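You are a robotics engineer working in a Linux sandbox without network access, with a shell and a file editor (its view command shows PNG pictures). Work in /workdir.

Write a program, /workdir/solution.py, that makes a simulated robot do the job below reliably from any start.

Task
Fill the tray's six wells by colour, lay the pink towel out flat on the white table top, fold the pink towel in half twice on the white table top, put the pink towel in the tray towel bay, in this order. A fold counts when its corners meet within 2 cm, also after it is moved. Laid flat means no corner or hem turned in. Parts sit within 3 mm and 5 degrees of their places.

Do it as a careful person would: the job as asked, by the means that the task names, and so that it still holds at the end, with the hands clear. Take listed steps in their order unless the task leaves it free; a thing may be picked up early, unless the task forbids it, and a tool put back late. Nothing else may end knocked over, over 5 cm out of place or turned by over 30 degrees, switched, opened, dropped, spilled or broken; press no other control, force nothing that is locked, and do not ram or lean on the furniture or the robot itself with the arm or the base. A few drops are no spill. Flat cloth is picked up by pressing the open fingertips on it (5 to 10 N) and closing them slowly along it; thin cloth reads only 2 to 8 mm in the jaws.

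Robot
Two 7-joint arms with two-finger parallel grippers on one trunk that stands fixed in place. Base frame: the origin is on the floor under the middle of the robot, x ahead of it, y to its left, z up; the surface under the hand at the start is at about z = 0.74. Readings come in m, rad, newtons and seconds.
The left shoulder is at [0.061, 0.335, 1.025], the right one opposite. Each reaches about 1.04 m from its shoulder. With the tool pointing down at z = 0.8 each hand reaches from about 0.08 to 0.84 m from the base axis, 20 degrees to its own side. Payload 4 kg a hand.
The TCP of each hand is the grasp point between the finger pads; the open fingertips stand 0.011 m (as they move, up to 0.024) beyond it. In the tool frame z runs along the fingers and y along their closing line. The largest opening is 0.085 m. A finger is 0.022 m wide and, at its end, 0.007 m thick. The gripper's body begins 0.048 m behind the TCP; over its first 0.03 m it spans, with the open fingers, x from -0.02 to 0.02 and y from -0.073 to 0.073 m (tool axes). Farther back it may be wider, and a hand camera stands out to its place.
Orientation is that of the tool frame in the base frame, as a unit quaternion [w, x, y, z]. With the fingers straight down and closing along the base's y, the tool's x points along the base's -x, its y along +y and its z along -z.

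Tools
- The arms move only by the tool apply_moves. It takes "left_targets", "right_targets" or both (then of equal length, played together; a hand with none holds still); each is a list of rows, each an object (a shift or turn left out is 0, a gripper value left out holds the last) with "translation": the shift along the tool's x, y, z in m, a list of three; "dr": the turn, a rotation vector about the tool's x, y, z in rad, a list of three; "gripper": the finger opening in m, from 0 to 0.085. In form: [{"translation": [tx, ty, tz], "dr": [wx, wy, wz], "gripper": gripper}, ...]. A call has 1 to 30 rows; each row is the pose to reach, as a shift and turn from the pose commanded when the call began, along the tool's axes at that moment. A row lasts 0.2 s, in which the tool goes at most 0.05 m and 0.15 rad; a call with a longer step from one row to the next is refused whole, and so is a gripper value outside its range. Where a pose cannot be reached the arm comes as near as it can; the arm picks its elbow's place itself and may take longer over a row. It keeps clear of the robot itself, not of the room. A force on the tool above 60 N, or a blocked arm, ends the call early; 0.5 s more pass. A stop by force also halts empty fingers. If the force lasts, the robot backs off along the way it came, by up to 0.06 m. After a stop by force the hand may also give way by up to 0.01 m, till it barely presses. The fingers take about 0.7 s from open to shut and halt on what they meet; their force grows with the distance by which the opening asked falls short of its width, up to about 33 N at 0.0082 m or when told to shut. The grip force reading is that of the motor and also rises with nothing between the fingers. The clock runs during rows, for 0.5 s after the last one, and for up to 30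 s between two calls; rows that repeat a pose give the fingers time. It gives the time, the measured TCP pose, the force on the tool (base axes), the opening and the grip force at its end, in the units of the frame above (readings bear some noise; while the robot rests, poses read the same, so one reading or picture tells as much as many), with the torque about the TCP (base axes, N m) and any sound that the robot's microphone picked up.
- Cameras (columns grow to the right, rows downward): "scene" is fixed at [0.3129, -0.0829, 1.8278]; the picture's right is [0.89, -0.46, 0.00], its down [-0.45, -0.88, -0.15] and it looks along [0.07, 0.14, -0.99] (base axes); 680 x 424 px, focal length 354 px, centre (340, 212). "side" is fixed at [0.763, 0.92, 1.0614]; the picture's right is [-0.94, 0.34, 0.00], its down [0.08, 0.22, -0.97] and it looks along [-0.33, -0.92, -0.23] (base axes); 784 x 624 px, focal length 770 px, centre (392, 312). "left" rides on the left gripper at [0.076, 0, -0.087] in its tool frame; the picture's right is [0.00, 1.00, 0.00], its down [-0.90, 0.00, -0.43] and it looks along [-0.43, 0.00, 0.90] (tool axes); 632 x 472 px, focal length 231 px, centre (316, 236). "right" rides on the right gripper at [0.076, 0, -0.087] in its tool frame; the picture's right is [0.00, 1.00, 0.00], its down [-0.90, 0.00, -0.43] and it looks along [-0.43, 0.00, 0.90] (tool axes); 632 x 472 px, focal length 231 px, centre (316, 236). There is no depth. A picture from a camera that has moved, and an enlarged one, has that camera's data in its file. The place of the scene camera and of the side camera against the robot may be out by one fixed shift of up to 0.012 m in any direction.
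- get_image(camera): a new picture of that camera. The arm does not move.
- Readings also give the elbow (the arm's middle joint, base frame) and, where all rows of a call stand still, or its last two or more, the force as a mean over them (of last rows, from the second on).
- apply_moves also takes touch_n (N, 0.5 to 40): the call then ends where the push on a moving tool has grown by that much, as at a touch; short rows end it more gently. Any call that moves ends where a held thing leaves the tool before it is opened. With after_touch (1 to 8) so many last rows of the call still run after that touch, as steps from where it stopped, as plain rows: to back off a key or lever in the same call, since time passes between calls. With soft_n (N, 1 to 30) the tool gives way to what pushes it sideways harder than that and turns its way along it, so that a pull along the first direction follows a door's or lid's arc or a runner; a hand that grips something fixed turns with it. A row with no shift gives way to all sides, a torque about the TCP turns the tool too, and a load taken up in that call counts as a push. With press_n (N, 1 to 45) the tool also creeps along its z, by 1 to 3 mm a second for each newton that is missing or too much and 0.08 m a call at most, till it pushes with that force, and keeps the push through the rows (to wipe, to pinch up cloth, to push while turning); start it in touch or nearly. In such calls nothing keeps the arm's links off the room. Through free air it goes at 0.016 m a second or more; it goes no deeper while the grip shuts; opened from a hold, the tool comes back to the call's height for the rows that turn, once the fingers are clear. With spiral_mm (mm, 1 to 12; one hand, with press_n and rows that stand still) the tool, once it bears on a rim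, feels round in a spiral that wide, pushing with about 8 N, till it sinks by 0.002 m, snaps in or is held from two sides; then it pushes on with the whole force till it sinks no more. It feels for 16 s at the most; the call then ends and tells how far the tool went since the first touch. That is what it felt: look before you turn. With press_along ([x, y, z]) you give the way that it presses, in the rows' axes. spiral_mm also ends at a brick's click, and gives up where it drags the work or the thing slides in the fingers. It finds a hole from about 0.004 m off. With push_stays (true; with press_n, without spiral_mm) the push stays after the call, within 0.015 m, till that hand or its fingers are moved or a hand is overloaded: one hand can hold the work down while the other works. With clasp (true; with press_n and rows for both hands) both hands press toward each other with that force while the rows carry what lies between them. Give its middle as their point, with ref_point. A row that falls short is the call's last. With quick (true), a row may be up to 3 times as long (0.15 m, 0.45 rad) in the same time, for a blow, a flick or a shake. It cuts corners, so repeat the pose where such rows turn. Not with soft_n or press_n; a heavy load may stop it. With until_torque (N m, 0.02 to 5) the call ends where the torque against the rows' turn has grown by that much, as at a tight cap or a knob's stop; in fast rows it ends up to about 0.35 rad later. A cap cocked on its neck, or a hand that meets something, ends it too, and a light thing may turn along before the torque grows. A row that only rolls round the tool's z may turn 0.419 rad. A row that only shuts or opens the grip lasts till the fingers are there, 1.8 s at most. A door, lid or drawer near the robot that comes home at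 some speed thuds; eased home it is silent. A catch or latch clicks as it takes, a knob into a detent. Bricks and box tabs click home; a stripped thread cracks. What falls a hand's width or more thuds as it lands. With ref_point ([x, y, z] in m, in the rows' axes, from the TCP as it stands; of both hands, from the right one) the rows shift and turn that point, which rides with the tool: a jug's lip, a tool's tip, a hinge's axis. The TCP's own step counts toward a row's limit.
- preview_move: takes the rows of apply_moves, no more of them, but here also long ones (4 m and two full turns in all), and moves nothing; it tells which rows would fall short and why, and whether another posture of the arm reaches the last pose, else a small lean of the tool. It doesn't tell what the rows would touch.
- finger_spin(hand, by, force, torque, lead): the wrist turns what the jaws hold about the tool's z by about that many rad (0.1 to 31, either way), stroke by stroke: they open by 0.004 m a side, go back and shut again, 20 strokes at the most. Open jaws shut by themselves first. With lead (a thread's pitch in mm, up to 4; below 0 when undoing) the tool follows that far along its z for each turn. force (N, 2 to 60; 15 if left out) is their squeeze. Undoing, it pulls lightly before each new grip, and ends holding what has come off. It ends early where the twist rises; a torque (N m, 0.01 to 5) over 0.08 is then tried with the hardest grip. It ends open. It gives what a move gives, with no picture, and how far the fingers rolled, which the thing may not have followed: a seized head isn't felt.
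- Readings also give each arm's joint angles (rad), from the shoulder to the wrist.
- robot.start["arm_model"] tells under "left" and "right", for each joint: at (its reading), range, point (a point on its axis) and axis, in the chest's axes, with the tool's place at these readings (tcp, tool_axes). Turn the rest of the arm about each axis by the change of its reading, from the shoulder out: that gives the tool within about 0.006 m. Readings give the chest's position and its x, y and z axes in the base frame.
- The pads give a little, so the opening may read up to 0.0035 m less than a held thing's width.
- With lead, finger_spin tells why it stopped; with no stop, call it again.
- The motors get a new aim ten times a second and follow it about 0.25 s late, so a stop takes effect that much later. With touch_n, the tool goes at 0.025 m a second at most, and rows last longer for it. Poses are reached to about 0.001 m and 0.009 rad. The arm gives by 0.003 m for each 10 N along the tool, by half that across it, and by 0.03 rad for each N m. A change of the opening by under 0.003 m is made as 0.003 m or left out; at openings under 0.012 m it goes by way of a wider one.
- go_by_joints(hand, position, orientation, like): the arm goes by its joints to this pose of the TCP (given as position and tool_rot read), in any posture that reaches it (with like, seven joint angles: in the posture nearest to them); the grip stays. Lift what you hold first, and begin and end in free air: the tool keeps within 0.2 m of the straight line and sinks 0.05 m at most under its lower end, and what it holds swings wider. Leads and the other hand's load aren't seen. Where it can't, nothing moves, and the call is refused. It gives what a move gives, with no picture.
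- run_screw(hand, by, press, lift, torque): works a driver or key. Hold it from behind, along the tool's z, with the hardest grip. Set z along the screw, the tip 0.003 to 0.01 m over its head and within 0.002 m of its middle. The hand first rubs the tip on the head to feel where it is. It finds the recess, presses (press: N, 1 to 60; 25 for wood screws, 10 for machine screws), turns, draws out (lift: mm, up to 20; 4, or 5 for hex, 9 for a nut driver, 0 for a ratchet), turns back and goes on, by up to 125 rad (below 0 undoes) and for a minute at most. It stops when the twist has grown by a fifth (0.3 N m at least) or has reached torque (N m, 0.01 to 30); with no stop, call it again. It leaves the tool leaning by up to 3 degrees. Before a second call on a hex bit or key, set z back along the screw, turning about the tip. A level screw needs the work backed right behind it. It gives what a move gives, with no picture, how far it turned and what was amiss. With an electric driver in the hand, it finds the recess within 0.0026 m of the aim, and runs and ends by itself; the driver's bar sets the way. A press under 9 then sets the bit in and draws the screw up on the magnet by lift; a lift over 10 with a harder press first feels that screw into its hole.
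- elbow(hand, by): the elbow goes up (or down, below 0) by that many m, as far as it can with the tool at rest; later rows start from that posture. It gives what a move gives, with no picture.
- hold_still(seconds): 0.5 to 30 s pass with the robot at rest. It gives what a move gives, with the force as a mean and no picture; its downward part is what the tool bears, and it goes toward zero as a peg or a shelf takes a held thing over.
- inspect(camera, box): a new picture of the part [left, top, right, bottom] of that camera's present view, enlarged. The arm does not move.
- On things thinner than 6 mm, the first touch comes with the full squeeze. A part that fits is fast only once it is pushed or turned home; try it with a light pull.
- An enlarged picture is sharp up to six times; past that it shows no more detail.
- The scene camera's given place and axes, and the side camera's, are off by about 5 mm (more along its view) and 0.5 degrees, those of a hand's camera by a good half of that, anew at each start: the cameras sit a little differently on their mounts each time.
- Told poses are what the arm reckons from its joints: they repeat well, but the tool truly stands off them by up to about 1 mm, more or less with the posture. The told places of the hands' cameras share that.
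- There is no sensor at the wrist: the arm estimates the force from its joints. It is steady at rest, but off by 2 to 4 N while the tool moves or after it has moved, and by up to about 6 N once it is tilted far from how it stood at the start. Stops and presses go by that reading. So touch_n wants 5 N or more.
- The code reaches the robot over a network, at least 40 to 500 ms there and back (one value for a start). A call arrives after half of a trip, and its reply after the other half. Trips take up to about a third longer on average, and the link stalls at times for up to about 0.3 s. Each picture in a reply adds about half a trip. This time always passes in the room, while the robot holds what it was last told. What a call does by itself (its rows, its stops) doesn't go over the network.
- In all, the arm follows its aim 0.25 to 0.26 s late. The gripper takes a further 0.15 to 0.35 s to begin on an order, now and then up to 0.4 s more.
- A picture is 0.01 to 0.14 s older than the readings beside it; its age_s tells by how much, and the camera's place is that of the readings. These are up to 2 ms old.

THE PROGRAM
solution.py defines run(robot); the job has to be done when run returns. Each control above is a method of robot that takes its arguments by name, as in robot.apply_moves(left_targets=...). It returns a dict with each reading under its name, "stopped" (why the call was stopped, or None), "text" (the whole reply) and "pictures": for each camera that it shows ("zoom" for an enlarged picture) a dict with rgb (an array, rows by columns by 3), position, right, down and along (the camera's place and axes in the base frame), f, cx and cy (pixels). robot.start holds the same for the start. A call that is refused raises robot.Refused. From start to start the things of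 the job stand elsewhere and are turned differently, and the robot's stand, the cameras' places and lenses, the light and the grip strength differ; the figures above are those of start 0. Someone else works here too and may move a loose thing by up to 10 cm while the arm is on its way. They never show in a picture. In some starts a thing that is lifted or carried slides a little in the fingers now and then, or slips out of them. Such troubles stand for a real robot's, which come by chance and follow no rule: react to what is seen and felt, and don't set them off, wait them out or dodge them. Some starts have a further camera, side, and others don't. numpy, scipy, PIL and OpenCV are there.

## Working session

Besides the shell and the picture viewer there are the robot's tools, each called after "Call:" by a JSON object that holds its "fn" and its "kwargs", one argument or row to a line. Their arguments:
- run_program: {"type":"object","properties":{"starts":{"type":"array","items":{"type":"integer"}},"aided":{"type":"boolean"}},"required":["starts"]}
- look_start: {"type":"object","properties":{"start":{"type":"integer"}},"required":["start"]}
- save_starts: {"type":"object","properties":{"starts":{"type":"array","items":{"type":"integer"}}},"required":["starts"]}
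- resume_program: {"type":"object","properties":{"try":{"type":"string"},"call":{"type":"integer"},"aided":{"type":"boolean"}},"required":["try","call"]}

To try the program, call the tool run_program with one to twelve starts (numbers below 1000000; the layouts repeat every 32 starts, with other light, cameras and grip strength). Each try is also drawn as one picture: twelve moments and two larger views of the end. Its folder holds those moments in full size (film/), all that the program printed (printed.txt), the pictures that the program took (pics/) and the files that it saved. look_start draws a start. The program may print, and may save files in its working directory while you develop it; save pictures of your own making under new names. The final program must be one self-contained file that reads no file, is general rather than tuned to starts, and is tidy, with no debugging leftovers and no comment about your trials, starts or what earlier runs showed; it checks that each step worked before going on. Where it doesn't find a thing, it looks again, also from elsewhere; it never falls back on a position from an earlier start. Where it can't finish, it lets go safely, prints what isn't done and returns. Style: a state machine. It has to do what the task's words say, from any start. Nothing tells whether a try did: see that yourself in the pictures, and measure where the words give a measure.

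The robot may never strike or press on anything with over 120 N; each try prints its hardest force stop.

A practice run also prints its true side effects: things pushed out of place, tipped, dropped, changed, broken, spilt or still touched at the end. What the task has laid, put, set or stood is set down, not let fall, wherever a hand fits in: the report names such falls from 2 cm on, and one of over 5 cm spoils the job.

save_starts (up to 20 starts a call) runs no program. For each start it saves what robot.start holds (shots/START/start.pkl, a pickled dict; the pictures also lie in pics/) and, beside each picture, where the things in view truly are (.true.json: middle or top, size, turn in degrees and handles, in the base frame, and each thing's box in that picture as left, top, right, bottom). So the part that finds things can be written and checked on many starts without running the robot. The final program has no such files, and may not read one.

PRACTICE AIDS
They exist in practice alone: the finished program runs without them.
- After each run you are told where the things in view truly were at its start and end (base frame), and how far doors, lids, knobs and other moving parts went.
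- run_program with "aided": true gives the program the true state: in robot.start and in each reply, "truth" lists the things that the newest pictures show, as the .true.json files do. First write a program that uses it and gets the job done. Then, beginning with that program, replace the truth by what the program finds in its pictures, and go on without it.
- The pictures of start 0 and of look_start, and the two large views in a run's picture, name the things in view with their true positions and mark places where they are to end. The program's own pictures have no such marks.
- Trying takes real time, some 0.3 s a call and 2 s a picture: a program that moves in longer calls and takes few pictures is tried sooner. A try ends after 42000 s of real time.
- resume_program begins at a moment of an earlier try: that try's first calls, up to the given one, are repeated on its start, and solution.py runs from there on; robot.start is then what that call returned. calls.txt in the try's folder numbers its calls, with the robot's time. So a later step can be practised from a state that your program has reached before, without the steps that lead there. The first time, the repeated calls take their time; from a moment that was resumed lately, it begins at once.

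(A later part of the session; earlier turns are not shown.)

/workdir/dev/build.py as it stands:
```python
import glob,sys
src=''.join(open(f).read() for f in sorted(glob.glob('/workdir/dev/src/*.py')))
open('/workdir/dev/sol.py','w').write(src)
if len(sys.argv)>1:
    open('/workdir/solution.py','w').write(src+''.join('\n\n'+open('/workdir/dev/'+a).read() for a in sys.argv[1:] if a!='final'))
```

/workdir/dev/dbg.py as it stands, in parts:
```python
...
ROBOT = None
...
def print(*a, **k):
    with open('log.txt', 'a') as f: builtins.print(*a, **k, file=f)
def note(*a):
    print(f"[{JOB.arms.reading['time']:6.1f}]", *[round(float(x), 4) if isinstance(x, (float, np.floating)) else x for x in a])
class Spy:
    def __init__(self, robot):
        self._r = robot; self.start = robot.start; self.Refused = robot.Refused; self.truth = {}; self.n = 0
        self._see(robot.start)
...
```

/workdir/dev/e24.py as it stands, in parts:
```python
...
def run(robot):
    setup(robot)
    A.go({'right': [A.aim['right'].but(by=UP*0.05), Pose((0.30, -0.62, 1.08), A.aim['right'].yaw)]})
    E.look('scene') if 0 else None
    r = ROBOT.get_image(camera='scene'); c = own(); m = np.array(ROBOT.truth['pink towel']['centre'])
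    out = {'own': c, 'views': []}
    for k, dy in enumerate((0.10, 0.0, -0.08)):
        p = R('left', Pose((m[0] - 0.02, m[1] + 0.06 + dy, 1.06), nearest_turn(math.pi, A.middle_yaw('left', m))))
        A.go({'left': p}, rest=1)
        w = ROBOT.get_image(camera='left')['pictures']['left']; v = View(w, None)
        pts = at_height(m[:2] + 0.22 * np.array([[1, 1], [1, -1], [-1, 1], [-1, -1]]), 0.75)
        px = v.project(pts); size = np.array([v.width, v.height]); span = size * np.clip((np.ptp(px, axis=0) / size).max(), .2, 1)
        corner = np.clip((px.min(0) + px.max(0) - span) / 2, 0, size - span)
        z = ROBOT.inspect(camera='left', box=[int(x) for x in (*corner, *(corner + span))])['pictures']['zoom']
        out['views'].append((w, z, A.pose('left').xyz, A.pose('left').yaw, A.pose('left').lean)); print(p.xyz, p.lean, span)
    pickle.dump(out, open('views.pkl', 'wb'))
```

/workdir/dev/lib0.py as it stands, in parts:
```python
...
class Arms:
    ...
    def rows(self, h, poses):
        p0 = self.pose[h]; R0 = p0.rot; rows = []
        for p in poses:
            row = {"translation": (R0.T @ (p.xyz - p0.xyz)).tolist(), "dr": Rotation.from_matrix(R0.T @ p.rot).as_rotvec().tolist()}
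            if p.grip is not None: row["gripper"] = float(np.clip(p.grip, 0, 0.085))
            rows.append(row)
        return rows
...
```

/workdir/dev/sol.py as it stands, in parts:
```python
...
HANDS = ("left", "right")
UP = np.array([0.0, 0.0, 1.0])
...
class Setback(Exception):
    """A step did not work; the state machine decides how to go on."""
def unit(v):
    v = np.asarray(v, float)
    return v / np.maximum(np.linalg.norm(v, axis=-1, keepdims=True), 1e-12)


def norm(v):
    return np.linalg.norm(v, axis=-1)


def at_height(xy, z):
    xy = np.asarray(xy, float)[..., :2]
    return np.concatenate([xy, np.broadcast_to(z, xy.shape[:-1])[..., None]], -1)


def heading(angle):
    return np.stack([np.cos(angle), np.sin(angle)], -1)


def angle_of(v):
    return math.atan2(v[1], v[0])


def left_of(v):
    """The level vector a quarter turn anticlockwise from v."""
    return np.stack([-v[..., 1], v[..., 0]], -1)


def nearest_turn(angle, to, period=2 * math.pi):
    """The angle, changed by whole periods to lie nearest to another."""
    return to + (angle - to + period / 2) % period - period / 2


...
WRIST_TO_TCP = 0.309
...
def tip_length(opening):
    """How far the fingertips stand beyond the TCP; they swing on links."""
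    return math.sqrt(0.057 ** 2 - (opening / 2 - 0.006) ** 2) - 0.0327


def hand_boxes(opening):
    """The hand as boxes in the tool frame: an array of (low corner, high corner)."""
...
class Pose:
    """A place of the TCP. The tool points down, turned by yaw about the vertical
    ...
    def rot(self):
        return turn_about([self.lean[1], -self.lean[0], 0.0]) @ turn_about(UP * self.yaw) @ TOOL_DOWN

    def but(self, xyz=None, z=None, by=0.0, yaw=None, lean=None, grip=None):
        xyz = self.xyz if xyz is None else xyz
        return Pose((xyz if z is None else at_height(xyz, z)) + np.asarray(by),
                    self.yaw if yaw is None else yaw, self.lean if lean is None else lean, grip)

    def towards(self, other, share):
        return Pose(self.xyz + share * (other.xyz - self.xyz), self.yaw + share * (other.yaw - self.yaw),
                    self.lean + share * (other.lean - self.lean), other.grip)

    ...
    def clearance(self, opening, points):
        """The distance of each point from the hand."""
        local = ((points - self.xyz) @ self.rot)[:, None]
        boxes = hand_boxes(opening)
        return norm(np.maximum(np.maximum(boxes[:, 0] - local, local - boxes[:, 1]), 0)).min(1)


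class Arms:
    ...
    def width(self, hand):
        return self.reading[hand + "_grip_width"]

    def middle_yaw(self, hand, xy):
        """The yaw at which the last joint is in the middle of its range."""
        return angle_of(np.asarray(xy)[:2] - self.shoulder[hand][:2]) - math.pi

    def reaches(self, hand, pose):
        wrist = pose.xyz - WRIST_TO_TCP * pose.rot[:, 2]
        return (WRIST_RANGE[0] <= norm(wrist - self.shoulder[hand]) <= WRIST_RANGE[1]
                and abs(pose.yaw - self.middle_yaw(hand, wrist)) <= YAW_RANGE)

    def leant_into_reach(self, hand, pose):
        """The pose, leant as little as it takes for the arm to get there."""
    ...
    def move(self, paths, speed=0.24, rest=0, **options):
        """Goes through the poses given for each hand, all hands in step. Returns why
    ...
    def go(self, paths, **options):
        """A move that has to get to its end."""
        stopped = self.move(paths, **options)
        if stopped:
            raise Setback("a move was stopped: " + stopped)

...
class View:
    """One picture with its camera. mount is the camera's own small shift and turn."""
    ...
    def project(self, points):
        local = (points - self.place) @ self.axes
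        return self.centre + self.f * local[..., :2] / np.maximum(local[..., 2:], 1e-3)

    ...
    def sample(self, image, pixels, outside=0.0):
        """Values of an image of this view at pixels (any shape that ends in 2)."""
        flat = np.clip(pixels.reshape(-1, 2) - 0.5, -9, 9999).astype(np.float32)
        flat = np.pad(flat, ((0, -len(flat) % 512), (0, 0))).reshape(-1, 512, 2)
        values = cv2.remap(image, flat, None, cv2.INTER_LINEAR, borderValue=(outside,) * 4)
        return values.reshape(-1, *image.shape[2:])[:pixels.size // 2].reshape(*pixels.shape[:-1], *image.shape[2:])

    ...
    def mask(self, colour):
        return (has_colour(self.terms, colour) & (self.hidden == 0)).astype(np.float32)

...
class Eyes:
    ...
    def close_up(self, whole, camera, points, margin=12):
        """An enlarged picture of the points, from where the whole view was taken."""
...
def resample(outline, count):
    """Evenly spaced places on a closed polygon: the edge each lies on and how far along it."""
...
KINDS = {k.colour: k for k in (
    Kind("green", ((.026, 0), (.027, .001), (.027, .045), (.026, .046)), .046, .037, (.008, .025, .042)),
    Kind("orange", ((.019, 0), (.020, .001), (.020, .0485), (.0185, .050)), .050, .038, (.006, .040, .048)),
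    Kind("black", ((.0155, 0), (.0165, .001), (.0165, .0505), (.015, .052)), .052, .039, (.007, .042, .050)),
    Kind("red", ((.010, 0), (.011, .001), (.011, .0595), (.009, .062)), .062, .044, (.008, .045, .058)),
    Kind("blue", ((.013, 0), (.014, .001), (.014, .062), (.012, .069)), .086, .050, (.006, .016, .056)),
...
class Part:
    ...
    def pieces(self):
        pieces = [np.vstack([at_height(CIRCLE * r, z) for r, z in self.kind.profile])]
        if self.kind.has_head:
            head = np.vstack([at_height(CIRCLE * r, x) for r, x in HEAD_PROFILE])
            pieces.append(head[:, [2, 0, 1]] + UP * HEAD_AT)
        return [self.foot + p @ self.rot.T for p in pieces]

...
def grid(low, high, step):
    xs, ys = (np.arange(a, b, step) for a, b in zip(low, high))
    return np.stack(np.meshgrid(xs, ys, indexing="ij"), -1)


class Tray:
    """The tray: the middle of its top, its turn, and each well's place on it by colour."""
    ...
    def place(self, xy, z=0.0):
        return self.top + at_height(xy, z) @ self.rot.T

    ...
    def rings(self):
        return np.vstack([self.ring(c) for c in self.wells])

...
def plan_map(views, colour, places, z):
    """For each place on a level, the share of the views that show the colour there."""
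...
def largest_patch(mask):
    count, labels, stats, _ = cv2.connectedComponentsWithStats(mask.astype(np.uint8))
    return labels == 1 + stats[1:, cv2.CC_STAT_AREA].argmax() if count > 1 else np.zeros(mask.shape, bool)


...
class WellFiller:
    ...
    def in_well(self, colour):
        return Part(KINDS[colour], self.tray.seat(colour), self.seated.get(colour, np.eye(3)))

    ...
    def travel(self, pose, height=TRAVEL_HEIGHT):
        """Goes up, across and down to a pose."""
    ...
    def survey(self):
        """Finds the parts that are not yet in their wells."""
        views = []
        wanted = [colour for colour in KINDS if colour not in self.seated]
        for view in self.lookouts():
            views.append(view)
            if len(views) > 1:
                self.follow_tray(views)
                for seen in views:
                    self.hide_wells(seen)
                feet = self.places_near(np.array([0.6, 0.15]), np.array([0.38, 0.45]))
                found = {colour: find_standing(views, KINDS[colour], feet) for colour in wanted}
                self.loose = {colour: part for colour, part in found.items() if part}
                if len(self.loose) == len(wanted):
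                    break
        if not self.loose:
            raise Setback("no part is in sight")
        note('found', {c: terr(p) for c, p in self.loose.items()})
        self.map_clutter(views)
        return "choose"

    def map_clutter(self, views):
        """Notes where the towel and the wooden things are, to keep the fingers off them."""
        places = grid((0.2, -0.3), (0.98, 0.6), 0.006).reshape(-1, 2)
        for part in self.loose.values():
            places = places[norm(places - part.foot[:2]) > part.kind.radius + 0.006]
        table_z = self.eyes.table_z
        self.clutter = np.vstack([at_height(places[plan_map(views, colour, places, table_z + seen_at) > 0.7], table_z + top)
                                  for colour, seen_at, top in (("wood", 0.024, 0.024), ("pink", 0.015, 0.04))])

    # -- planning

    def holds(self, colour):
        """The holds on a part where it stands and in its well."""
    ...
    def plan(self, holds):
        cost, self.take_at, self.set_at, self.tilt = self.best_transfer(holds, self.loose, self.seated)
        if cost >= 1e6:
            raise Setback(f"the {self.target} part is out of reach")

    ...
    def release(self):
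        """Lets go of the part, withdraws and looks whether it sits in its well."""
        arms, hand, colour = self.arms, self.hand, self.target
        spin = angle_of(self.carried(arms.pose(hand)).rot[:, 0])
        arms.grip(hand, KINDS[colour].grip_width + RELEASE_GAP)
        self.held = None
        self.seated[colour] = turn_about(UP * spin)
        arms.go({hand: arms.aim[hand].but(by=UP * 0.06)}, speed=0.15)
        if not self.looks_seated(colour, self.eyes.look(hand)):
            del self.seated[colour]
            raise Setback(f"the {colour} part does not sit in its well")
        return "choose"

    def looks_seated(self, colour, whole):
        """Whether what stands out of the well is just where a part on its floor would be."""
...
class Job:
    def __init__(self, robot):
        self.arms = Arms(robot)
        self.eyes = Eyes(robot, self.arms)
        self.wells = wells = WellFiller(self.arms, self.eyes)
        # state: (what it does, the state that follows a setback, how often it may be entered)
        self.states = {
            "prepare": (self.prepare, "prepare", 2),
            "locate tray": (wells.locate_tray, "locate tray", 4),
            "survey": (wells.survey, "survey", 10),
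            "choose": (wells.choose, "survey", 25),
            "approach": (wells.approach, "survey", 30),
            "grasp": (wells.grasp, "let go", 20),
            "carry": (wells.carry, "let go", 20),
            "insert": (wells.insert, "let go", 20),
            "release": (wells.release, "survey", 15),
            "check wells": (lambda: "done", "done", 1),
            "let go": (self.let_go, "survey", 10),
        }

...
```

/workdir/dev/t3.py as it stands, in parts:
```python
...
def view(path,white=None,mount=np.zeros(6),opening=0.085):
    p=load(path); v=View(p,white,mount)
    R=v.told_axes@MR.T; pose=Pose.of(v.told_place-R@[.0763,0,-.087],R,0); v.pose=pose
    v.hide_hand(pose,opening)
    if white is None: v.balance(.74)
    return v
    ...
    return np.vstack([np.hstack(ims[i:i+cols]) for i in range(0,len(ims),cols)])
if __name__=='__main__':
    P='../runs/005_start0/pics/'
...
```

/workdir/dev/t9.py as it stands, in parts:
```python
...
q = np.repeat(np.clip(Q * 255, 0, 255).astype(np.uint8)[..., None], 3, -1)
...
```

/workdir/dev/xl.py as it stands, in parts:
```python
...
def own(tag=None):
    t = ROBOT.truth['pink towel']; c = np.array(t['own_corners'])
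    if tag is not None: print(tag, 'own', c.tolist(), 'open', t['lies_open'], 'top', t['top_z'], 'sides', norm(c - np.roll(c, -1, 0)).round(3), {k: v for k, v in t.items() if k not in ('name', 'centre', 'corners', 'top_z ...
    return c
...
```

View /workdir/dev/m1.png

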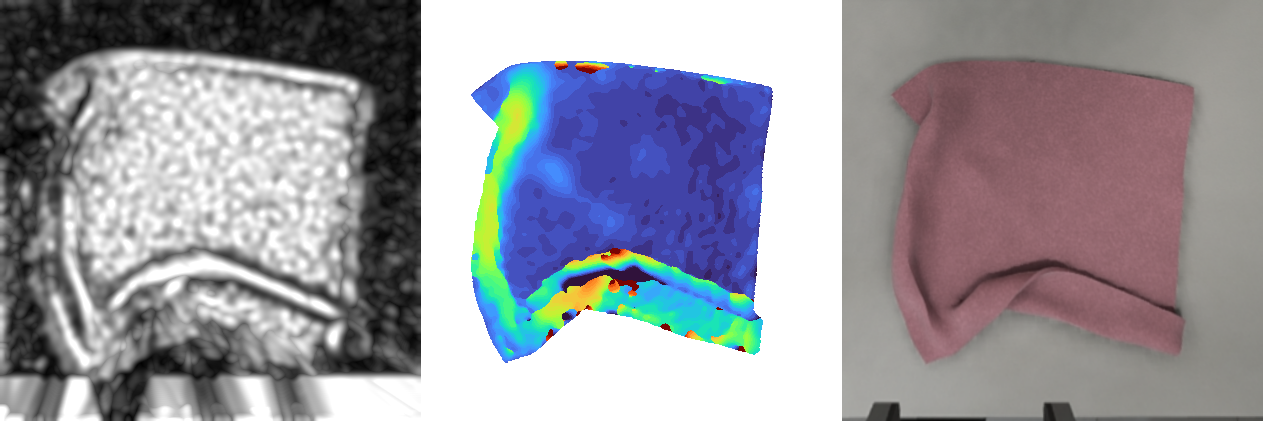

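```bash
cd /workdir/dev
cat > src/50_relief.py <<'EOF'


# ------------------------------------------------------------------ seeing the towel

LAYER = 0.006           # the towel's thickness
CELL = 0.001
LEVELS = np.arange(0.0, 0.052, 0.002)
HEM_INSET = 0.008       # from a hem to the middle of the jaws
CORNER_INSET = 0.014    # from the other hem of a corner to the middle of the fingers


@dataclass(frozen=True)
class Spot:
    """A place to pinch; the jaws close along inward, which points into the cloth."""
    xy: np.ndarray
    inward: np.ndarray
    at_corner: bool = False


@dataclass(frozen=True)
class Corner:
    """A corner and its two hems; the second is a quarter turn anticlockwise from the first."""
    xy: np.ndarray
    hems: np.ndarray

    def spot(self, hem):
        along, inward = self.hems[hem], self.hems[1 - hem]
        return Spot(self.xy + CORNER_INSET * along + HEM_INSET * inward, inward, True)


def blurred(image, sigma):
    return cv2.GaussianBlur(np.asarray(image, np.float32), (0, 0), sigma)


def weave(view):
    """The fine pattern of the cloth in a view, with shading taken out and edges toned down."""
    cloth = cv2.erode(view.mask("pink"), np.ones((3, 3)))
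    grey = np.log(view.rgb.sum(-1) + 6)
    detail = (grey - blurred(grey * cloth, 2.5) / (blurred(cloth, 2.5) + 1e-6)) * cloth
    usual = np.median(np.abs(detail[cloth > 0])) if cloth.any() else 1.0
    return np.tanh(detail / (3 * usual + 1e-6)).astype(np.float32)


def fit_line(points):
    """A point on the line through the points, its direction from first to last, and their distances from it."""
    middle = points.mean(0)
    direction = np.linalg.svd(points - middle, full_matrices=False)[2][0]
    direction = direction * np.sign(direction @ (points[-1] - points[0]))
    return middle, direction, np.abs((points - middle) @ left_of(direction))


def crossing(a, along_a, b, along_b):
    return a + along_a * ((b - a) @ left_of(along_b)) / (along_a @ left_of(along_b))


class Relief:
    """The towel from above: the table that it covers and the height of its upper face. The
    height is the one at which the weave looks the same in views from different places."""

    def __init__(self, views, low, high, table_z):
        self.low, self.views, self.table_z = np.asarray(low), views, table_z
        places = grid(low, high, CELL)
        covered = (plan_map(views, "pink", places, table_z + LAYER / 2) > 0.8).astype(np.uint8)
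        covered = largest_patch(cv2.morphologyEx(covered, cv2.MORPH_CLOSE, np.ones((3, 3))))
        if covered.sum() * CELL ** 2 < 0.005:
            raise Setback("the towel is not in sight")
        border = max(cv2.findContours(covered.astype(np.uint8), cv2.RETR_EXTERNAL, cv2.CHAIN_APPROX_NONE)[0], key=len)
        self.covered = cv2.drawContours(np.zeros(covered.shape, np.uint8), [border], 0, 1, -1) > 0
        self.middle = places[self.covered].mean(0)
        self.area = self.covered.sum() * CELL ** 2
        self.height, self.likeness = self._heights(places)
        self.outline = self._smoothed(self.low + CELL * border[:, 0, ::-1])
        self.inward = left_of(unit(np.roll(self.outline, -4, 0) - np.roll(self.outline, 4, 0)))
        self.is_hem = np.all([self.is_single(self.outline + d * self.inward) for d in (0.006, 0.012, 0.018)], 0)
        self.corners = self._corners()

    def _heights(self, places):
        weaves = [weave(view) for view in self.views]
        likeness = []
        for level in LEVELS:
            points = at_height(places, self.table_z + level)
            seen = [view.sample(pattern, view.project(points)) for view, pattern in zip(self.views, weaves)]
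            power = sum(s * s for s in seen)
            agreed = (sum(seen) ** 2 - power) / (len(seen) - 1)
            likeness.append(blurred(agreed, 4) / (blurred(power, 4) + 0.03))
        likeness = np.array(likeness)
        best = np.clip(likeness.argmax(0), 1, len(LEVELS) - 2)
        under, top, over = (np.take_along_axis(likeness, best[None] + k, 0)[0] for k in (-1, 0, 1))
        between = np.clip(0.5 * (over - under) / np.maximum(2 * top - over - under, 1e-6), -1, 1)
        height = LEVELS[best] + between * (LEVELS[1] - LEVELS[0])
        return cv2.medianBlur(height.astype(np.float32), 5), top

    @staticmethod
    def _smoothed(border):
        """The border anticlockwise, with a point every 2 mm."""
        border = sum(np.roll(border, k, 0) for k in range(-2, 3)) / 5
        if (left_of(border) * np.roll(border, -1, 0)).sum() < 0:
            border = border[::-1]
        following = np.roll(border, -1, 0)
        edge, share = resample(border, round(norm(following - border).sum() / 0.002))
        return border[edge] + share[:, None] * (following - border)[edge]

    def value(self, image, xy):
        cells = np.clip(np.round((np.asarray(xy) - self.low) / CELL).astype(int), 0, np.array(image.shape) - 1)
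        return image[cells[..., 0], cells[..., 1]]

    def is_single(self, xy):
        """Whether one layer lies flat on the table there."""
        return self.value(self.covered, xy) & (self.value(self.height, xy) < 1.7 * LAYER)

    def _corners(self):
        """The right angles of the outline that are one layer thick."""
        outline, corners = self.outline, []
        before, after = unit(outline - np.roll(outline, 10, 0)), unit(np.roll(outline, -10, 0) - outline)
        bend = np.arctan2((left_of(before) * after).sum(1), (before * after).sum(1))
        sharpest = np.all([bend >= np.roll(bend, k) for k in range(-8, 9)], 0)
        for i in np.flatnonzero(sharpest & (bend > 1.0)):
            (a, along_a, off_a), (b, along_b, off_b) = (
                fit_line(outline[(i + way * np.arange(2, 15)) % len(outline)]) for way in (1, -1))
            if abs(along_a @ along_b) < 0.25 and max(off_a.max(), off_b.max()) < 0.002:
                first = unit(along_a - left_of(along_b))
                corner = Corner(crossing(a, along_a, b, along_b), np.array([first, left_of(first)]))
                if self.is_single(corner.xy + grid((0.005, 0.005), (0.026, 0.026), 0.004) @ corner.hems).mean() > 0.75:
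                    corners.append(corner)
        return corners

    def hem_spots(self):
        """Places on hems that lie flat, each with the way along the hem that it can be paired:
        1 anticlockwise, -1 clockwise, 0 either."""
        spots = [(corner.spot(hem), 1 - 2 * hem) for corner in self.corners for hem in (0, 1)]
        flat = np.all([np.roll(self.is_hem, k) for k in range(-6, 7)], 0)
        straight = (np.roll(self.inward, 5, 0) * np.roll(self.inward, -5, 0)).sum(1) > 0.97
        return spots + [(Spot(self.outline[i] + HEM_INSET * self.inward[i], self.inward[i]), 0)
                        for i in np.flatnonzero(flat & straight)[::4]]

    def hem_pairs(self):
        """Pairs of places that seem to be on one hem, the most promising first."""
        pairs = []
        for (a, way_a), (b, way_b) in itertools.permutations(self.hem_spots(), 2):
            span = norm(b.xy - a.xy)
            if way_a >= 0 >= way_b and 0.10 < span < 0.33:
                inward = left_of(b.xy - a.xy) / span
                skew = math.acos(np.clip(min(a.inward @ inward, b.inward @ inward), -1, 1))
                if skew < 0.35 + 0.2 * (a.at_corner + b.at_corner):
                    pairs.append((span + 0.09 * (a.at_corner + b.at_corner) - 0.15 * skew, a, b))
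        return [(a, b) for _, a, b in sorted(pairs, key=lambda pair: -pair[0])]

    def flat_corners(self):
        """The four corners, anticlockwise, if the towel lies flat with nothing turned in; else None."""
        if len(self.corners) != 4:
            return None
        corners = np.array([corner.xy for corner in self.corners])
        sides = np.roll(corners, -1, 0) - corners
        inside = ((self.outline[:, None] - corners) * left_of(unit(sides))).sum(-1).min(1)
        inner = cv2.erode(self.covered.astype(np.uint8), np.ones((9, 9))) > 0
        raised = (self.height[inner] > 2 * LAYER).mean()
        square = np.ptp(norm(sides)) < 0.02 and np.abs(inside).max() < 0.006
        return corners if square and raised < 0.02 else None
EOF
cat > src/60_spread.py <<'EOF'


# ------------------------------------------------------------------ handling cloth

PINCH_OPENING = 0.040
PINCH_FORCE = 7
HOVER = 0.06
EMPTY_JAWS = 0.0015
TOWEL_SIDE = 0.31
BEST_WORK_PLACE = np.array([0.49, 0.0])     # where both hands reach all of the towel
FORWARD = np.array([1.0, 0.0])


def tips_at(xy, z, yaw, lean=(0.0, 0.0), opening=0.005):
    """The pose with the fingertips at a place."""
    pose = Pose(at_height(xy, z), yaw, lean)
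    return pose.but(by=-pose.rot[:, 2] * tip_length(opening))


def closing_yaw(direction):
    """A yaw at which the jaws close along a level direction."""
    return angle_of(direction) - math.pi / 2


def hand_points(pose):
    """Points on the hand's boxes, for keeping the other hand off them."""
    shares = np.array(list(itertools.product((0, 1), (0, 1), (0, 0.33, 0.67, 1))))
    boxes = hand_boxes(PINCH_OPENING)
    return pose.xyz + (boxes[:, :1] + shares * (boxes[:, 1:] - boxes[:, :1])).reshape(-1, 3) @ pose.rot.T


class ClothHands:
    """Pinching, holding and letting go of cloth, and looking at it."""

    def __init__(self, arms, eyes):
        self.arms, self.eyes = arms, eyes
        self.table_z = eyes.table_z
        self.towel_at = None

    def within_reach(self, paths):
        return {h: [self.arms.leant_into_reach(h, pose) for pose in path] for h, path in paths.items()}

    def fly(self, goals, height=0.20):
        """Takes empty hands up, across and down to their goals."""
        paths = {}
        for h, goal in goals.items():
            ends = [p.but(z=max(p.xyz[2], self.table_z + height)) for p in (self.arms.aim[h], goal)]
            paths[h] = [ends[0].towards(ends[1], k / 5) for k in range(6)] + [goal]
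        self.arms.go(self.within_reach(paths))

    def aside(self, hand):
        """The pose of a hand that is out of the way."""
        xy = (0.36, 0.56 if hand == "left" else -0.66)
        yaw = np.clip(self.arms.aim[hand].yaw, *(self.arms.middle_yaw(hand, xy) + np.array([-1.9, 1.9])))
        return Pose(at_height(xy, self.table_z + 0.32), yaw)

    # -- looking

    def camera_over(self, xy, height):
        """The pose of the left hand that has a place in the free part of its camera's view."""
        outward = unit(xy - self.arms.shoulder["left"][:2])
        yaw = self.arms.middle_yaw("left", xy)
        return self.arms.leant_into_reach("left", Pose(at_height(xy - 0.13 * height * outward, self.table_z + height), yaw))

    def towel_bounds(self, view):
        """The corners of a box round the towel, if a view shows it."""
        places = grid((0.12, -0.85), (1.1, 0.7), 0.005)
        patch = largest_patch(plan_map([view], "pink", places, self.table_z + 2 * LAYER) > 0.5)
        return (places[patch].min(0), places[patch].max(0)) if patch.sum() > 200 else None

    def find_towel(self):
        """Looks where the towel was last seen, then over the whole table. Returns a box round it."""
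        known = [] if self.towel_at is None else [self.towel_at]
        for xy in known + [np.array(xy) for xy in ((0.62, 0.2), (0.5, -0.15), (0.45, 0.4))]:
            for _ in range(3):
                self.fly({"left": self.camera_over(xy, 0.33), "right": self.aside("right")})
                bounds = self.towel_bounds(self.eyes.look("left"))
                if bounds is None:
                    break
                self.towel_at = np.mean(bounds, 0)
                if norm(self.towel_at - xy) < 0.08:
                    return bounds
                xy = self.towel_at
        raise Setback("the towel is not in sight")

    def relief(self):
        """Measures the towel in three enlarged pictures from different places."""
        low, high = self.find_towel()
        low, high = low - 0.025, high + 0.025
        box = at_height(list(itertools.product(*zip(low, high))), self.table_z + LAYER)
        middle = self.camera_over(self.towel_at, np.clip((high - low).max() * 0.8, 0.20, 0.34))
        views = []
        for turn in (0.0, 2.1, 4.2):
            pose = middle.but(by=at_height(0.06 * heading(middle.yaw + turn), 0.0))
            self.arms.go(self.within_reach({"left": [pose]}))
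            views.append(self.eyes.close_up(self.eyes.look("left"), "left", box, margin=0))
        relief = Relief(views, low, high, self.table_z)
        keep(relief, low, high)
        return relief

    # -- choosing poses

    def leanings(self, hand, spot, yaw, z):
        """The reachable poses with the open fingertips round a spot, each with what its lean costs."""
        options = []
        for roll, pitch in itertools.product((0, 0.17, -0.17, 0.35, -0.35, 0.5, -0.5), (0, 0.12, -0.12, 0.24)):
            pose = tips_at(spot.xy, z, yaw, roll * left_of(spot.inward) + pitch * spot.inward, PINCH_OPENING)
            if self.arms.reaches(hand, pose) and self.arms.reaches(hand, pose.but(by=UP * HOVER)):
                options.append((abs(roll) + 3 * abs(pitch), pose))
        return options

    def apart(self, left, right):
        """Whether the hands, and the arms as seen from above, are clear of each other."""
        arms = [np.linspace(self.arms.shoulder[h], p.xyz - WRIST_TO_TCP * p.rot[:, 2], 12)[:, :2]
                for h, p in zip(HANDS, (left, right))]
        return (norm(arms[0][:, None] - arms[1]).min() > 0.17
                and left.clearance(PINCH_OPENING, hand_points(right)).min() > 0.02
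                and right.clearance(PINCH_OPENING, hand_points(left)).min() > 0.02)

    def side_by_side(self, spots, yaws, z):
        """The cost and the poses of the least leaning way to have both hands at their spots."""
        options = itertools.product(*(self.leanings(h, spots[h], yaws[h], z) for h in HANDS))
        for (a, left), (b, right) in sorted(options, key=lambda o: o[0][0] ** 2 + o[1][0] ** 2)[:120]:
            if self.apart(left, right):
                return a + b, {"left": left, "right": right}
        return math.inf, None

    # -- pinching

    def pinch(self, poses, opening=PINCH_OPENING, force=PINCH_FORCE):
        """Presses the open fingertips on the cloth and closes them along it."""
        arms = self.arms
        self.fly({h: pose.but(by=UP * HOVER, grip=opening) for h, pose in poses.items()})
        arms.go({h: pose.but(by=UP * 0.006) for h, pose in poses.items()}, speed=0.15)
        arms.go({h: arms.aim[h].but() for h in poses}, rest=4, press_n=force)
        arms.go({h: arms.aim[h].but(grip=0.0) for h in poses}, press_n=force)
        note('pinched', {h: arms.width(h) for h in poses})
        self.check_hold(poses)

    def check_hold(self, hands):
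        for hand in hands:
            if self.arms.width(hand) < EMPTY_JAWS:
                raise Setback(f"the {hand} hand has no hold on the towel")

    def let_go(self, hands, opening=PINCH_OPENING):
        self.arms.go({h: self.arms.aim[h].but(grip=opening) for h in hands})
        self.arms.go(self.within_reach({h: [self.arms.aim[h].but(by=UP * HOVER)] for h in hands}))


# ------------------------------------------------------------------ laying the towel flat

class Spreader:
    """The states that open the towel out. It is lifted by the best hem in sight and drawn
    down onto the table, which bares more of its hems, until it is held by two corners."""

    def __init__(self, cloth):
        self.cloth, self.arms = cloth, cloth.arms
        self.table_z = cloth.table_z
        self.place = None           # the middle of the free room on the table
        self.relief = None
        self.plan = None
        self.chance = np.random.default_rng(0)

    def find_room(self, tray):
        self.place = np.array([BEST_WORK_PLACE[0], min(-0.03, tray.top[1] - 0.152 - 0.045 - TOWEL_SIDE / 2)])
        return "look at towel"

    def look(self):
        relief = self.relief = self.cloth.relief()
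        in_place = norm(relief.middle - self.place) < 0.07
        note('relief', relief.middle, 'area', relief.area, 'corners', len(relief.corners), 'flat', relief.flat_corners() is not None)
        if in_place and relief.flat_corners() is not None:
            return "first fold"
        if norm(relief.middle - self.place) < 0.2:
            for pair in relief.hem_pairs()[:40:3]:
                self.plan = self.plan_for_two(*pair)
                if self.plan:
                    return "spread by two"
        return "spread by one"

    def plan_for_two(self, a, b):
        """The poses that pinch a hem at two spots and those that set it down, or None."""
        plans = []
        for spots, trail in (({"left": a, "right": b}, FORWARD), ({"left": b, "right": a}, -FORWARD)):
            across = spots["left"].xy - spots["right"].xy
            if unit(across)[1] < -0.5:
                continue
            middle = self.place - (TOWEL_SIDE / 2 - 0.02) * trail
            spare = max(0.0, TOWEL_SIDE - 2 * CORNER_INSET - norm(across)) / 2
            middle = middle + [0, spare * (spots["left"].at_corner - spots["right"].at_corner)]
            ends = {h: Spot(middle + [0, side * norm(across) / 2], trail) for h, side in zip(HANDS, (1, -1))}
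            for flips in itertools.product((0, math.pi), repeat=2):
                yaws = {h: nearest_turn(closing_yaw(spots[h].inward) + flip, self.arms.middle_yaw(h, spots[h].xy))
                        for h, flip in zip(HANDS, flips)}
                end_yaws = {h: yaws[h] + nearest_turn(angle_of(trail) - angle_of(spots[h].inward), 0) for h in HANDS}
                cost, take = self.cloth.side_by_side(spots, yaws, self.table_z + LAYER)
                if take:
                    end_cost, put = self.cloth.side_by_side(ends, end_yaws, self.table_z + 2 * LAYER)
                    twist = sum((end_yaws[h] - self.arms.middle_yaw(h, ends[h].xy)) ** 2 for h in HANDS)
                    if put:
                        plans.append((cost + 0.5 * end_cost + 0.03 * twist, take, put, trail, a.at_corner and b.at_corner))
        return min(plans, key=lambda plan: plan[0])[1:] if plans else None

    def by_two(self):
        cloth, arms = self.cloth, self.arms
        take, put, trail, whole_hem = self.plan
        note('two', {h: (p.xyz, round(p.yaw, 2), p.lean) for h, p in take.items()}, trail, whole_hem)
        cloth.pinch(take)
        hang = TOWEL_SIDE + (0.02 if whole_hem else 0.08)
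        put = {h: pose.but(by=-pose.rot[:, 2] * (tip_length(0.005) - tip_length(PINCH_OPENING))) for h, pose in put.items()}

        def over(back, up):
            return {h: pose.but(by=at_height(back * trail, up)) for h, pose in put.items()}
        raised = {h: arms.aim[h].but(by=UP * 0.10) for h in HANDS}
        arms.go(cloth.within_reach(self.together([raised, *self.turning(raised, over(0.30, hang))])), rest=2)
        cloth.check_hold(HANDS)
        peek('hang')
        arms.go(cloth.within_reach(self.together(
            [over(0.29, 0.30), *(over(s - 0.02, s) for s in (0.25, 0.19, 0.13, 0.07)), over(-0.006, 0.025), put])), speed=0.2)
        cloth.let_go(HANDS)
        cloth.towel_at = self.place
        return "look at towel"

    @staticmethod
    def together(steps):
        return {h: [step[h] for step in steps] for h in steps[0]}

    @staticmethod
    def turning(start, end, count=6):
        """Steps from one pair of poses to another in which the hands come no nearer or farther on the way."""
        first, last = ((poses["left"].xyz - poses["right"].xyz)[:2] for poses in (start, end))
        steps = []
        for share in np.linspace(0, 1, count + 1)[1:]:
            step = {h: start[h].towards(end[h], share) for h in HANDS}
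            middle = (step["left"].xyz + step["right"].xyz) / 2
            angle = angle_of(first) + share * nearest_turn(angle_of(last) - angle_of(first), 0)
            half = at_height(heading(angle) * ((1 - share) * norm(first) + share * norm(last)) / 2, 0.0)
            steps.append({h: step[h].but(xyz=middle + side * half) for h, side in zip(HANDS, (1, -1))})
        return steps

    def lone_spots(self):
        """Spots for one hand: flat corners, then flat hems, then the outline's far ends."""
        relief = self.relief
        spots = [(0.1 + 0.1 * spot.at_corner, spot) for spot, _ in relief.hem_spots()]
        spots += [(0.0, Spot(xy + 0.016 * inward, inward)) for xy, inward in zip(relief.outline[::8], relief.inward[::8])]
        return [spot for _, spot in sorted(
            spots, key=lambda s: -s[0] - norm(s[1].xy - relief.middle) - 0.03 * self.chance.random())]

    def by_one(self):
        cloth, arms = self.cloth, self.arms
        for spot in self.lone_spots():
            z = self.table_z + max(LAYER, self.relief.value(self.relief.height, spot.xy + 0.02 * spot.inward))
            options = [(cost + 0.1 * abs(yaw - arms.middle_yaw(h, spot.xy)), h, pose) for h in HANDS
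                       for yaw in [nearest_turn(closing_yaw(spot.inward), arms.middle_yaw(h, spot.xy), math.pi)]
                       for cost, pose in cloth.leanings(h, spot, yaw, z)]
            if options:
                break
        else:
            raise Setback("the towel is out of reach")
        _, hand, take = min(options, key=lambda option: option[0])
        note('one', hand, take.xyz, take.lean, spot.at_corner)
        other = HANDS[hand == "left"]
        cloth.fly({other: cloth.aside(other)})
        cloth.pinch({hand: take})
        ends = [(self.place - 0.17 * trail, trail) for trail in heading(np.radians([-35, 35, 145, 215]))]
        xy, trail = min(ends, key=lambda end: abs(take.yaw + nearest_turn(angle_of(end[1]) - angle_of(spot.inward), 0)
                                                  - arms.middle_yaw(hand, end[0]))
                        + 3 * norm(end[0] - arms.shoulder[hand][:2]))
        yaw = take.yaw + nearest_turn(angle_of(trail) - angle_of(spot.inward), 0)
        put = tips_at(xy, self.table_z + 2 * LAYER, yaw)

        def over(back, up):
            return put.but(by=at_height(back * trail, up))
        start = arms.aim[hand]
        lifted = [start.but(by=at_height(0.25 * up * unit(self.place - spot.xy) * [0, 1], up)) for up in (0.1, 0.2, 0.3, 0.42)]
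        arms.go(cloth.within_reach({hand: lifted + [lifted[-1].towards(over(0.36, 0.44), k / 4) for k in range(1, 5)]}), rest=2)
        cloth.check_hold([hand])
        peek('hang')
        arms.go(cloth.within_reach({hand: [over(0.35, 0.39), *(over(s - 0.02, s) for s in (0.31, 0.25, 0.19, 0.13, 0.07)),
                                           over(-0.006, 0.025), put]}), speed=0.2)
        cloth.let_go([hand])
        cloth.towel_at = self.place
        return "look at towel"

    def put_down(self):
        """After a setback: lowers whatever is still held onto the table and lets go."""
        arms, cloth = self.arms, self.cloth
        held = [h for h in HANDS if arms.opening[h] == 0]
        if held:
            middle = np.mean([arms.aim[h].xyz for h in held], 0)
            if middle[2] > self.table_z + 0.08 and any(arms.width(h) >= EMPTY_JAWS for h in held):
                shift = self.place - middle[:2]
                arms.move(cloth.within_reach({h: [arms.aim[h].but(by=at_height(shift, 0.0)), arms.aim[h].but(
                    z=self.table_z + 0.06, by=at_height(shift - 0.1 * FORWARD, 0.0))] for h in held}), speed=0.2)
            cloth.let_go(held)
        return "look at towel"
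EOF
python3 - <<'EOF'
import re
p='src/90_job.py'; s=open(p).read()
s=s.replace('''        # state: (what''','''        self.cloth = ClothHands(self.arms, self.eyes)
        self.spreader = spreader = Spreader(self.cloth)
        # state: (what''')
s=s.replace('''"check wells": (lambda: "done", "done", 1),''','''"check wells": (wells.check, "survey", 6),
            "find room": (lambda: spreader.find_room(wells.tray), "find room", 3),
            "look at towel": (spreader.look, "look at towel", 9),
            "spread by one": (spreader.by_one, "put down", 20),
            "spread by two": (spreader.by_two, "put down", 30),
            "put down": (spreader.put_down, "look at towel", 20),
            "first fold": (lambda: "done", "done", 1),''')
open(p,'w').write(s)
p='src/40_wells.py'; s=open(p).read()
i=s.index('        if not self.looks_seated(colour')
s=s[:i]+'''        return "choose"

    def check(self):
        """Looks at the wells from two sides: what stands out of each has to be its part."""
        middle = self.tray.rings().mean(0)
        views = []
        for turn in (-1.3, 0.0, 1.3):
            pose = Pose(at_height(middle, self.eyes.table_z + 0.22), self.arms.middle_yaw(self.hand, middle) + turn)
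            self.travel(self.arms.leant_into_reach(self.hand, pose.but(by=0.04 * pose.rot[:, 0])))
            points = np.vstack([piece for colour in KINDS for piece in self.in_well(colour).pieces()])
            views.append(self.eyes.close_up(self.eyes.look(self.hand), self.hand, points))
        stash('wells', views=views, tray=self.tray, seated=self.seated)
        return "find room"
'''
open(p,'w').write(s)
EOF
cat >> dbg.py <<'EOF'
import pickle, time
NK = 0
def plain(o):
    if isinstance(o, View): return dict(rgb=np.clip(o.raw, 0, 255).astype(np.uint8), f=o.f, cx=o.centre[0], cy=o.centre[1], position=o.place, right=o.axes[:, 0], down=o.axes[:, 1], along=o.axes[:, 2], white=o.white, hidden=np.packbits(o.hidden > 0))
    if isinstance(o, Tray): return dict(top=o.top, rot=o.rot, wells=o.wells)
    if isinstance(o, list): return [plain(x) for x in o]
    return o
_vinit = View.__init__
def _vi(self, picture, *a, **k):
    _vinit(self, picture, *a, **k); self.raw = picture['rgb']
View.__init__ = _vi
def stash(tag, **things):
    global NK
    NK += 1
    if ROBOT.aided: ROBOT.get_image(camera='scene')
    things = {k: plain(v) for k, v in things.items()}
    things.update(truth=dict(ROBOT.truth), call=ROBOT.n, mount=JOB.eyes.mount, tray_=plain(JOB.wells.tray), place=JOB.spreader.place)
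    pickle.dump(things, open(f'k{NK:02d}_{tag}.pkl', 'wb'))
    t = ROBOT.truth.get('pink towel')
    print('   KEEP', NK, tag, 'call', ROBOT.n, t and t['lies_open'], t and t['own_corners'])
def keep(relief, low, high):
    stash('relief', views=relief.views, low=low, high=high)
def peek(tag):
    if 'side' in ROBOT.start['pictures']: ROBOT.get_image(camera='side')
EOF
sed -i "s/self.truth = {}; self.n = 0/self.truth = {}; self.n = 0; self.aided = 'truth' in robot.start/" dbg.py; cat r1.py; python3 build.py dbg.py r1.py; python3 -c "import sol"
cat > off.py <<'EOF'
import pickle, glob, sys
from sol import *
def view_of(p):
    v = View(p, p['white']); v.raw = p['rgb']; v.hidden = np.unpackbits(p['hidden'])[:v.height * v.width].reshape(v.height, v.width) * np.uint8(255); return v
def load(f):
    d = pickle.load(open(f, 'rb')); d['views'] = [view_of(p) for p in d['views']]; return d
def draw(d, r=None, size=420, label=''):
    r = r or Relief(d['views'], d['low'], d['high'], 0.74)
    places = grid(r.middle - 0.25, r.middle + 0.25, 0.5 / size)[:size, :size]
    v = d['views'][0]
    rgb = v.sample(v.rgb, v.project(at_height(places, 0.746)))[..., ::-1]
    rgb = np.clip(rgb * 190 / v.white[::-1], 0, 255).astype(np.uint8)
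    col = cv2.applyColorMap(np.clip(r.value(r.height, places) / 0.045 * 255, 0, 255).astype(np.uint8), cv2.COLORMAP_TURBO)
    col[~r.value(r.covered, places)] = 255
    rgb, col = (np.ascontiguousarray(x[::-1, ::-1]) for x in (rgb, col))
    def px(xy): q = (r.middle + 0.25 - np.asarray(xy)[:2]) * size / 0.5; return int(q[1]), int(q[0])
    for p in r.outline[r.is_hem]: cv2.circle(rgb, px(p), 1, (255, 0, 0), -1)
    for c in r.corners: cv2.circle(rgb, px(c.xy), 7, (0, 255, 255), 2)
    pairs = r.hem_pairs()
    if pairs: cv2.line(rgb, px(pairs[0][0].xy), px(pairs[0][1].xy), (0, 0, 0), 2)
    t = d['truth'].get('pink towel')
    if t:
        for k, c in enumerate(t['own_corners']):
            for im in (rgb, col): cv2.circle(im, px(c), 3, (0, 160, 0), -1)
        label += ' %d%%' % (100 * t['lies_open'])
    cv2.putText(rgb, label + (' FLAT' if r.flat_corners() is not None else ''), (4, 14), 0, .5, (0, 0, 0), 1)
    return rgb, col
def sheet(rows, out='/workdir/dev/m1.png'):
    w = max(len(r) for r in rows); blank = np.full_like(rows[0][0], 255)
    cv2.imwrite(out, np.vstack([np.hstack(r + [blank] * (w - len(r))) for r in rows]))
if __name__ == '__main__':
    size = int(sys.argv[1]); both = sys.argv[2] == 'b'; rows = []
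    for run in sys.argv[3:]:
        ims = [draw(load(f), size=size, label=run.split('start')[-1] + '/' + f.split('/')[-1][1:3]) for f in sorted(glob.glob(run + '/k*_relief.pkl'))[:9]]
        if ims:
            rows.append([i[0] for i in ims])
            if both: rows.append([i[1] for i in ims])
    sheet(rows)
EOF
```

```text
def run(robot):
    global JOB, ROBOT
    ROBOT = Spy(robot)
    JOB = Job(ROBOT)
    JOB.run()
    print('calls', ROBOT.n)
```

```bash
cd /workdir/dev; grep mount ../runs/010_start18/log.txt; cat > r2.py <<'EOF'
def run(robot):
    global JOB, ROBOT
    ROBOT = Spy(robot)
    JOB = Job(ROBOT)
    import os
    print(os.getcwd(), os.path.exists('/workdir/runs/010_start18/log.txt'))
    line = MOUNTLINE
    JOB.eyes.mount['left'] = np.array(line.split('[')[2].split(']')[0].split(), float) / 1000
    JOB.wells.tray = Tray([0.39, 0.269, 0.764], np.eye(3), {})
    for h in HANDS: JOB.arms.opening[h] = JOB.arms.width(h)
    JOB.run('find room')
    print('calls', ROBOT.n)
EOF
sed -i "s/MOUNTLINE/'$(grep mount ../runs/010_start18/log.txt)'/" r2.py; python3 build.py dbg.py r2.py
```

```text
[  28.3] mount [ 2.1493 -3.4219 -4.4181  1.5754  4.0075  1.1268] 0.0 [0.392  0.2701 0.764 ] cam-tcp [0.2242 1.1866 0.0303]
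```

Call:
{"fn": "resume_program", "kwargs": {
  "try": "010_start18",
  "call": 125,
  "aided": true
}}

```text
start 18: the program ran to its end; ended at 289 s after 94 calls; force stops 0; side effects: none; picture: runs/030_start18/film.png
truly, at the start (base frame, m): green mask cup middle [0.57, 0.319, 0.763], turned -73.0 degrees; orange scrub pot middle [0.599, 0.221, 0.765], turned -73.0 degrees; blue toner flask middle [0.617, 0.027, 0.783], turned -94.0 degrees; black charcoal tub middle [0.512, 0.017, 0.766], turned 38.0 degrees; red balm stick middle [0.565, 0.097, 0.771], turned 84.0 degrees; purple face roller middle [0.81, 0.39, 0.796], turned 39.0 degrees; pink towel middle [0.79, 0.198, 0.759], its own corners [[0.803, 0.211, 0.743], [0.9, 0.153, 0.748], [0.688, 0.125, 0.743], [0.773, 0.325, 0.744]], 36% lying open; white table top top [0.608, -0.256, 0.74], turned 90.0 degrees; tray towel bay top [0.39, 0.225, 0.745], turned 90.0 degrees; roller holder middle [0.648, 0.393, 0.753], turned -90.0 degrees; facial tray middle [0.39, 0.269, 0.752], turned -90.0 degrees
truly, at the end (base frame, m): green mask cup middle [0.463, 0.373, 0.768], turned -74.0 degrees; orange scrub pot middle [0.402, 0.392, 0.77], turned -44.0 degrees; blue toner flask middle [0.36, 0.35, 0.788], turned -93.0 degrees; black charcoal tub middle [0.305, 0.366, 0.771], turned 68.0 degrees; red balm stick middle [0.341, 0.398, 0.776], turned 144.0 degrees; purple face roller middle [0.411, 0.344, 0.801], turned 0.0 degrees; pink towel middle [0.49, -0.089, 0.743], its own corners [[0.649, -0.237, 0.749], [0.339, -0.253, 0.747], [0.331, 0.064, 0.743], [0.644, 0.074, 0.746]], 100% lying open; white table top top [0.608, -0.256, 0.74], turned 90.0 degrees; tray towel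 bay top [0.39, 0.224, 0.745], turned 90.0 degrees; folded grey t-shirt middle [0.462, -0.79, 0.769], turned -89.0 degrees; folded grey t-shirt middle [0.479, -0.785, 0.749], turned -91.0 degrees
```

```bash
cd /workdir/dev; d=$(ls -d ../runs/[0-9]*_start* | sort | tail -1); cut -c1-200 $d/log.txt | grep -v '==' | head -60; python3 off.py 300 b $d
```

```text
/workdir/runs/030_start18 True
   KEEP 1 relief call 14 0.36 [[0.803, 0.211, 0.743], [0.9, 0.153, 0.748], [0.688, 0.125, 0.743], [0.773, 0.325, 0.744]]
[ 172.4] relief [0.772  0.1988] area 0.0359 corners 1 flat False
[ 172.4] one left [0.7641 0.3075 0.7847] [0.1386 0.0985] True
[ 182.7] pinched {'left': 0.0}
spread by one: the left hand has no hold on the towel
   KEEP 2 relief call 33 0.36 [[0.803, 0.211, 0.743], [0.9, 0.153, 0.748], [0.688, 0.125, 0.743], [0.774, 0.325, 0.745]]
[ 193.6] relief [0.7716 0.1987] area 0.0361 corners 1 flat False
[ 193.6] one left [0.7732 0.3111 0.7682] [ 0.0985 -0.1386] True
[ 204.4] pinched {'left': 0.0036}
   KEEP 3 relief call 54 0.57 [[0.598, -0.067, 0.743], [0.387, -0.278, 0.748], [0.464, -0.079, 0.743], [0.644, 0.037, 0.747]]
[ 225.1] relief [ 0.5065 -0.1017] area 0.0567 corners 1 flat False
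[ 225.1] two {'left': (array([0.6332, 0.0295, 0.7682]), -2.97, array([-0.1676, -0.0283])), 'right': (array([ 0.4662, -0.0115,  0.7682]), -2.9, array([0.165 , 0.0408]))} [1. 0.] False
[ 235.2] pinched {'left': 0.0024, 'right': 0.0044}
   KEEP 4 relief call 74 0.72 [[0.647, 0.058, 0.745], [0.639, -0.156, 0.757], [0.417, -0.123, 0.743], [0.333, 0.073, 0.75]]
[ 257.1] relief [ 0.4855 -0.0464] area 0.0709 corners 2 flat False
[ 257.1] two {'left': (array([0.3459, 0.064 , 0.7686]), -3.18, array([ 0., -0.])), 'right': (array([0.632 , 0.0495, 0.7686]), -3.14, array([0., 0.]))} [-1. -0.] True
[ 267.4] pinched {'left': 0.0027, 'right': 0.0032}
   KEEP 5 relief call 94 1.0 [[0.649, -0.237, 0.749], [0.339, -0.253, 0.747], [0.331, 0.064, 0.743], [0.644, 0.074, 0.746]]
[ 287.8] relief [ 0.4879 -0.09  ] area 0.0995 corners 4 flat True
calls 94
```

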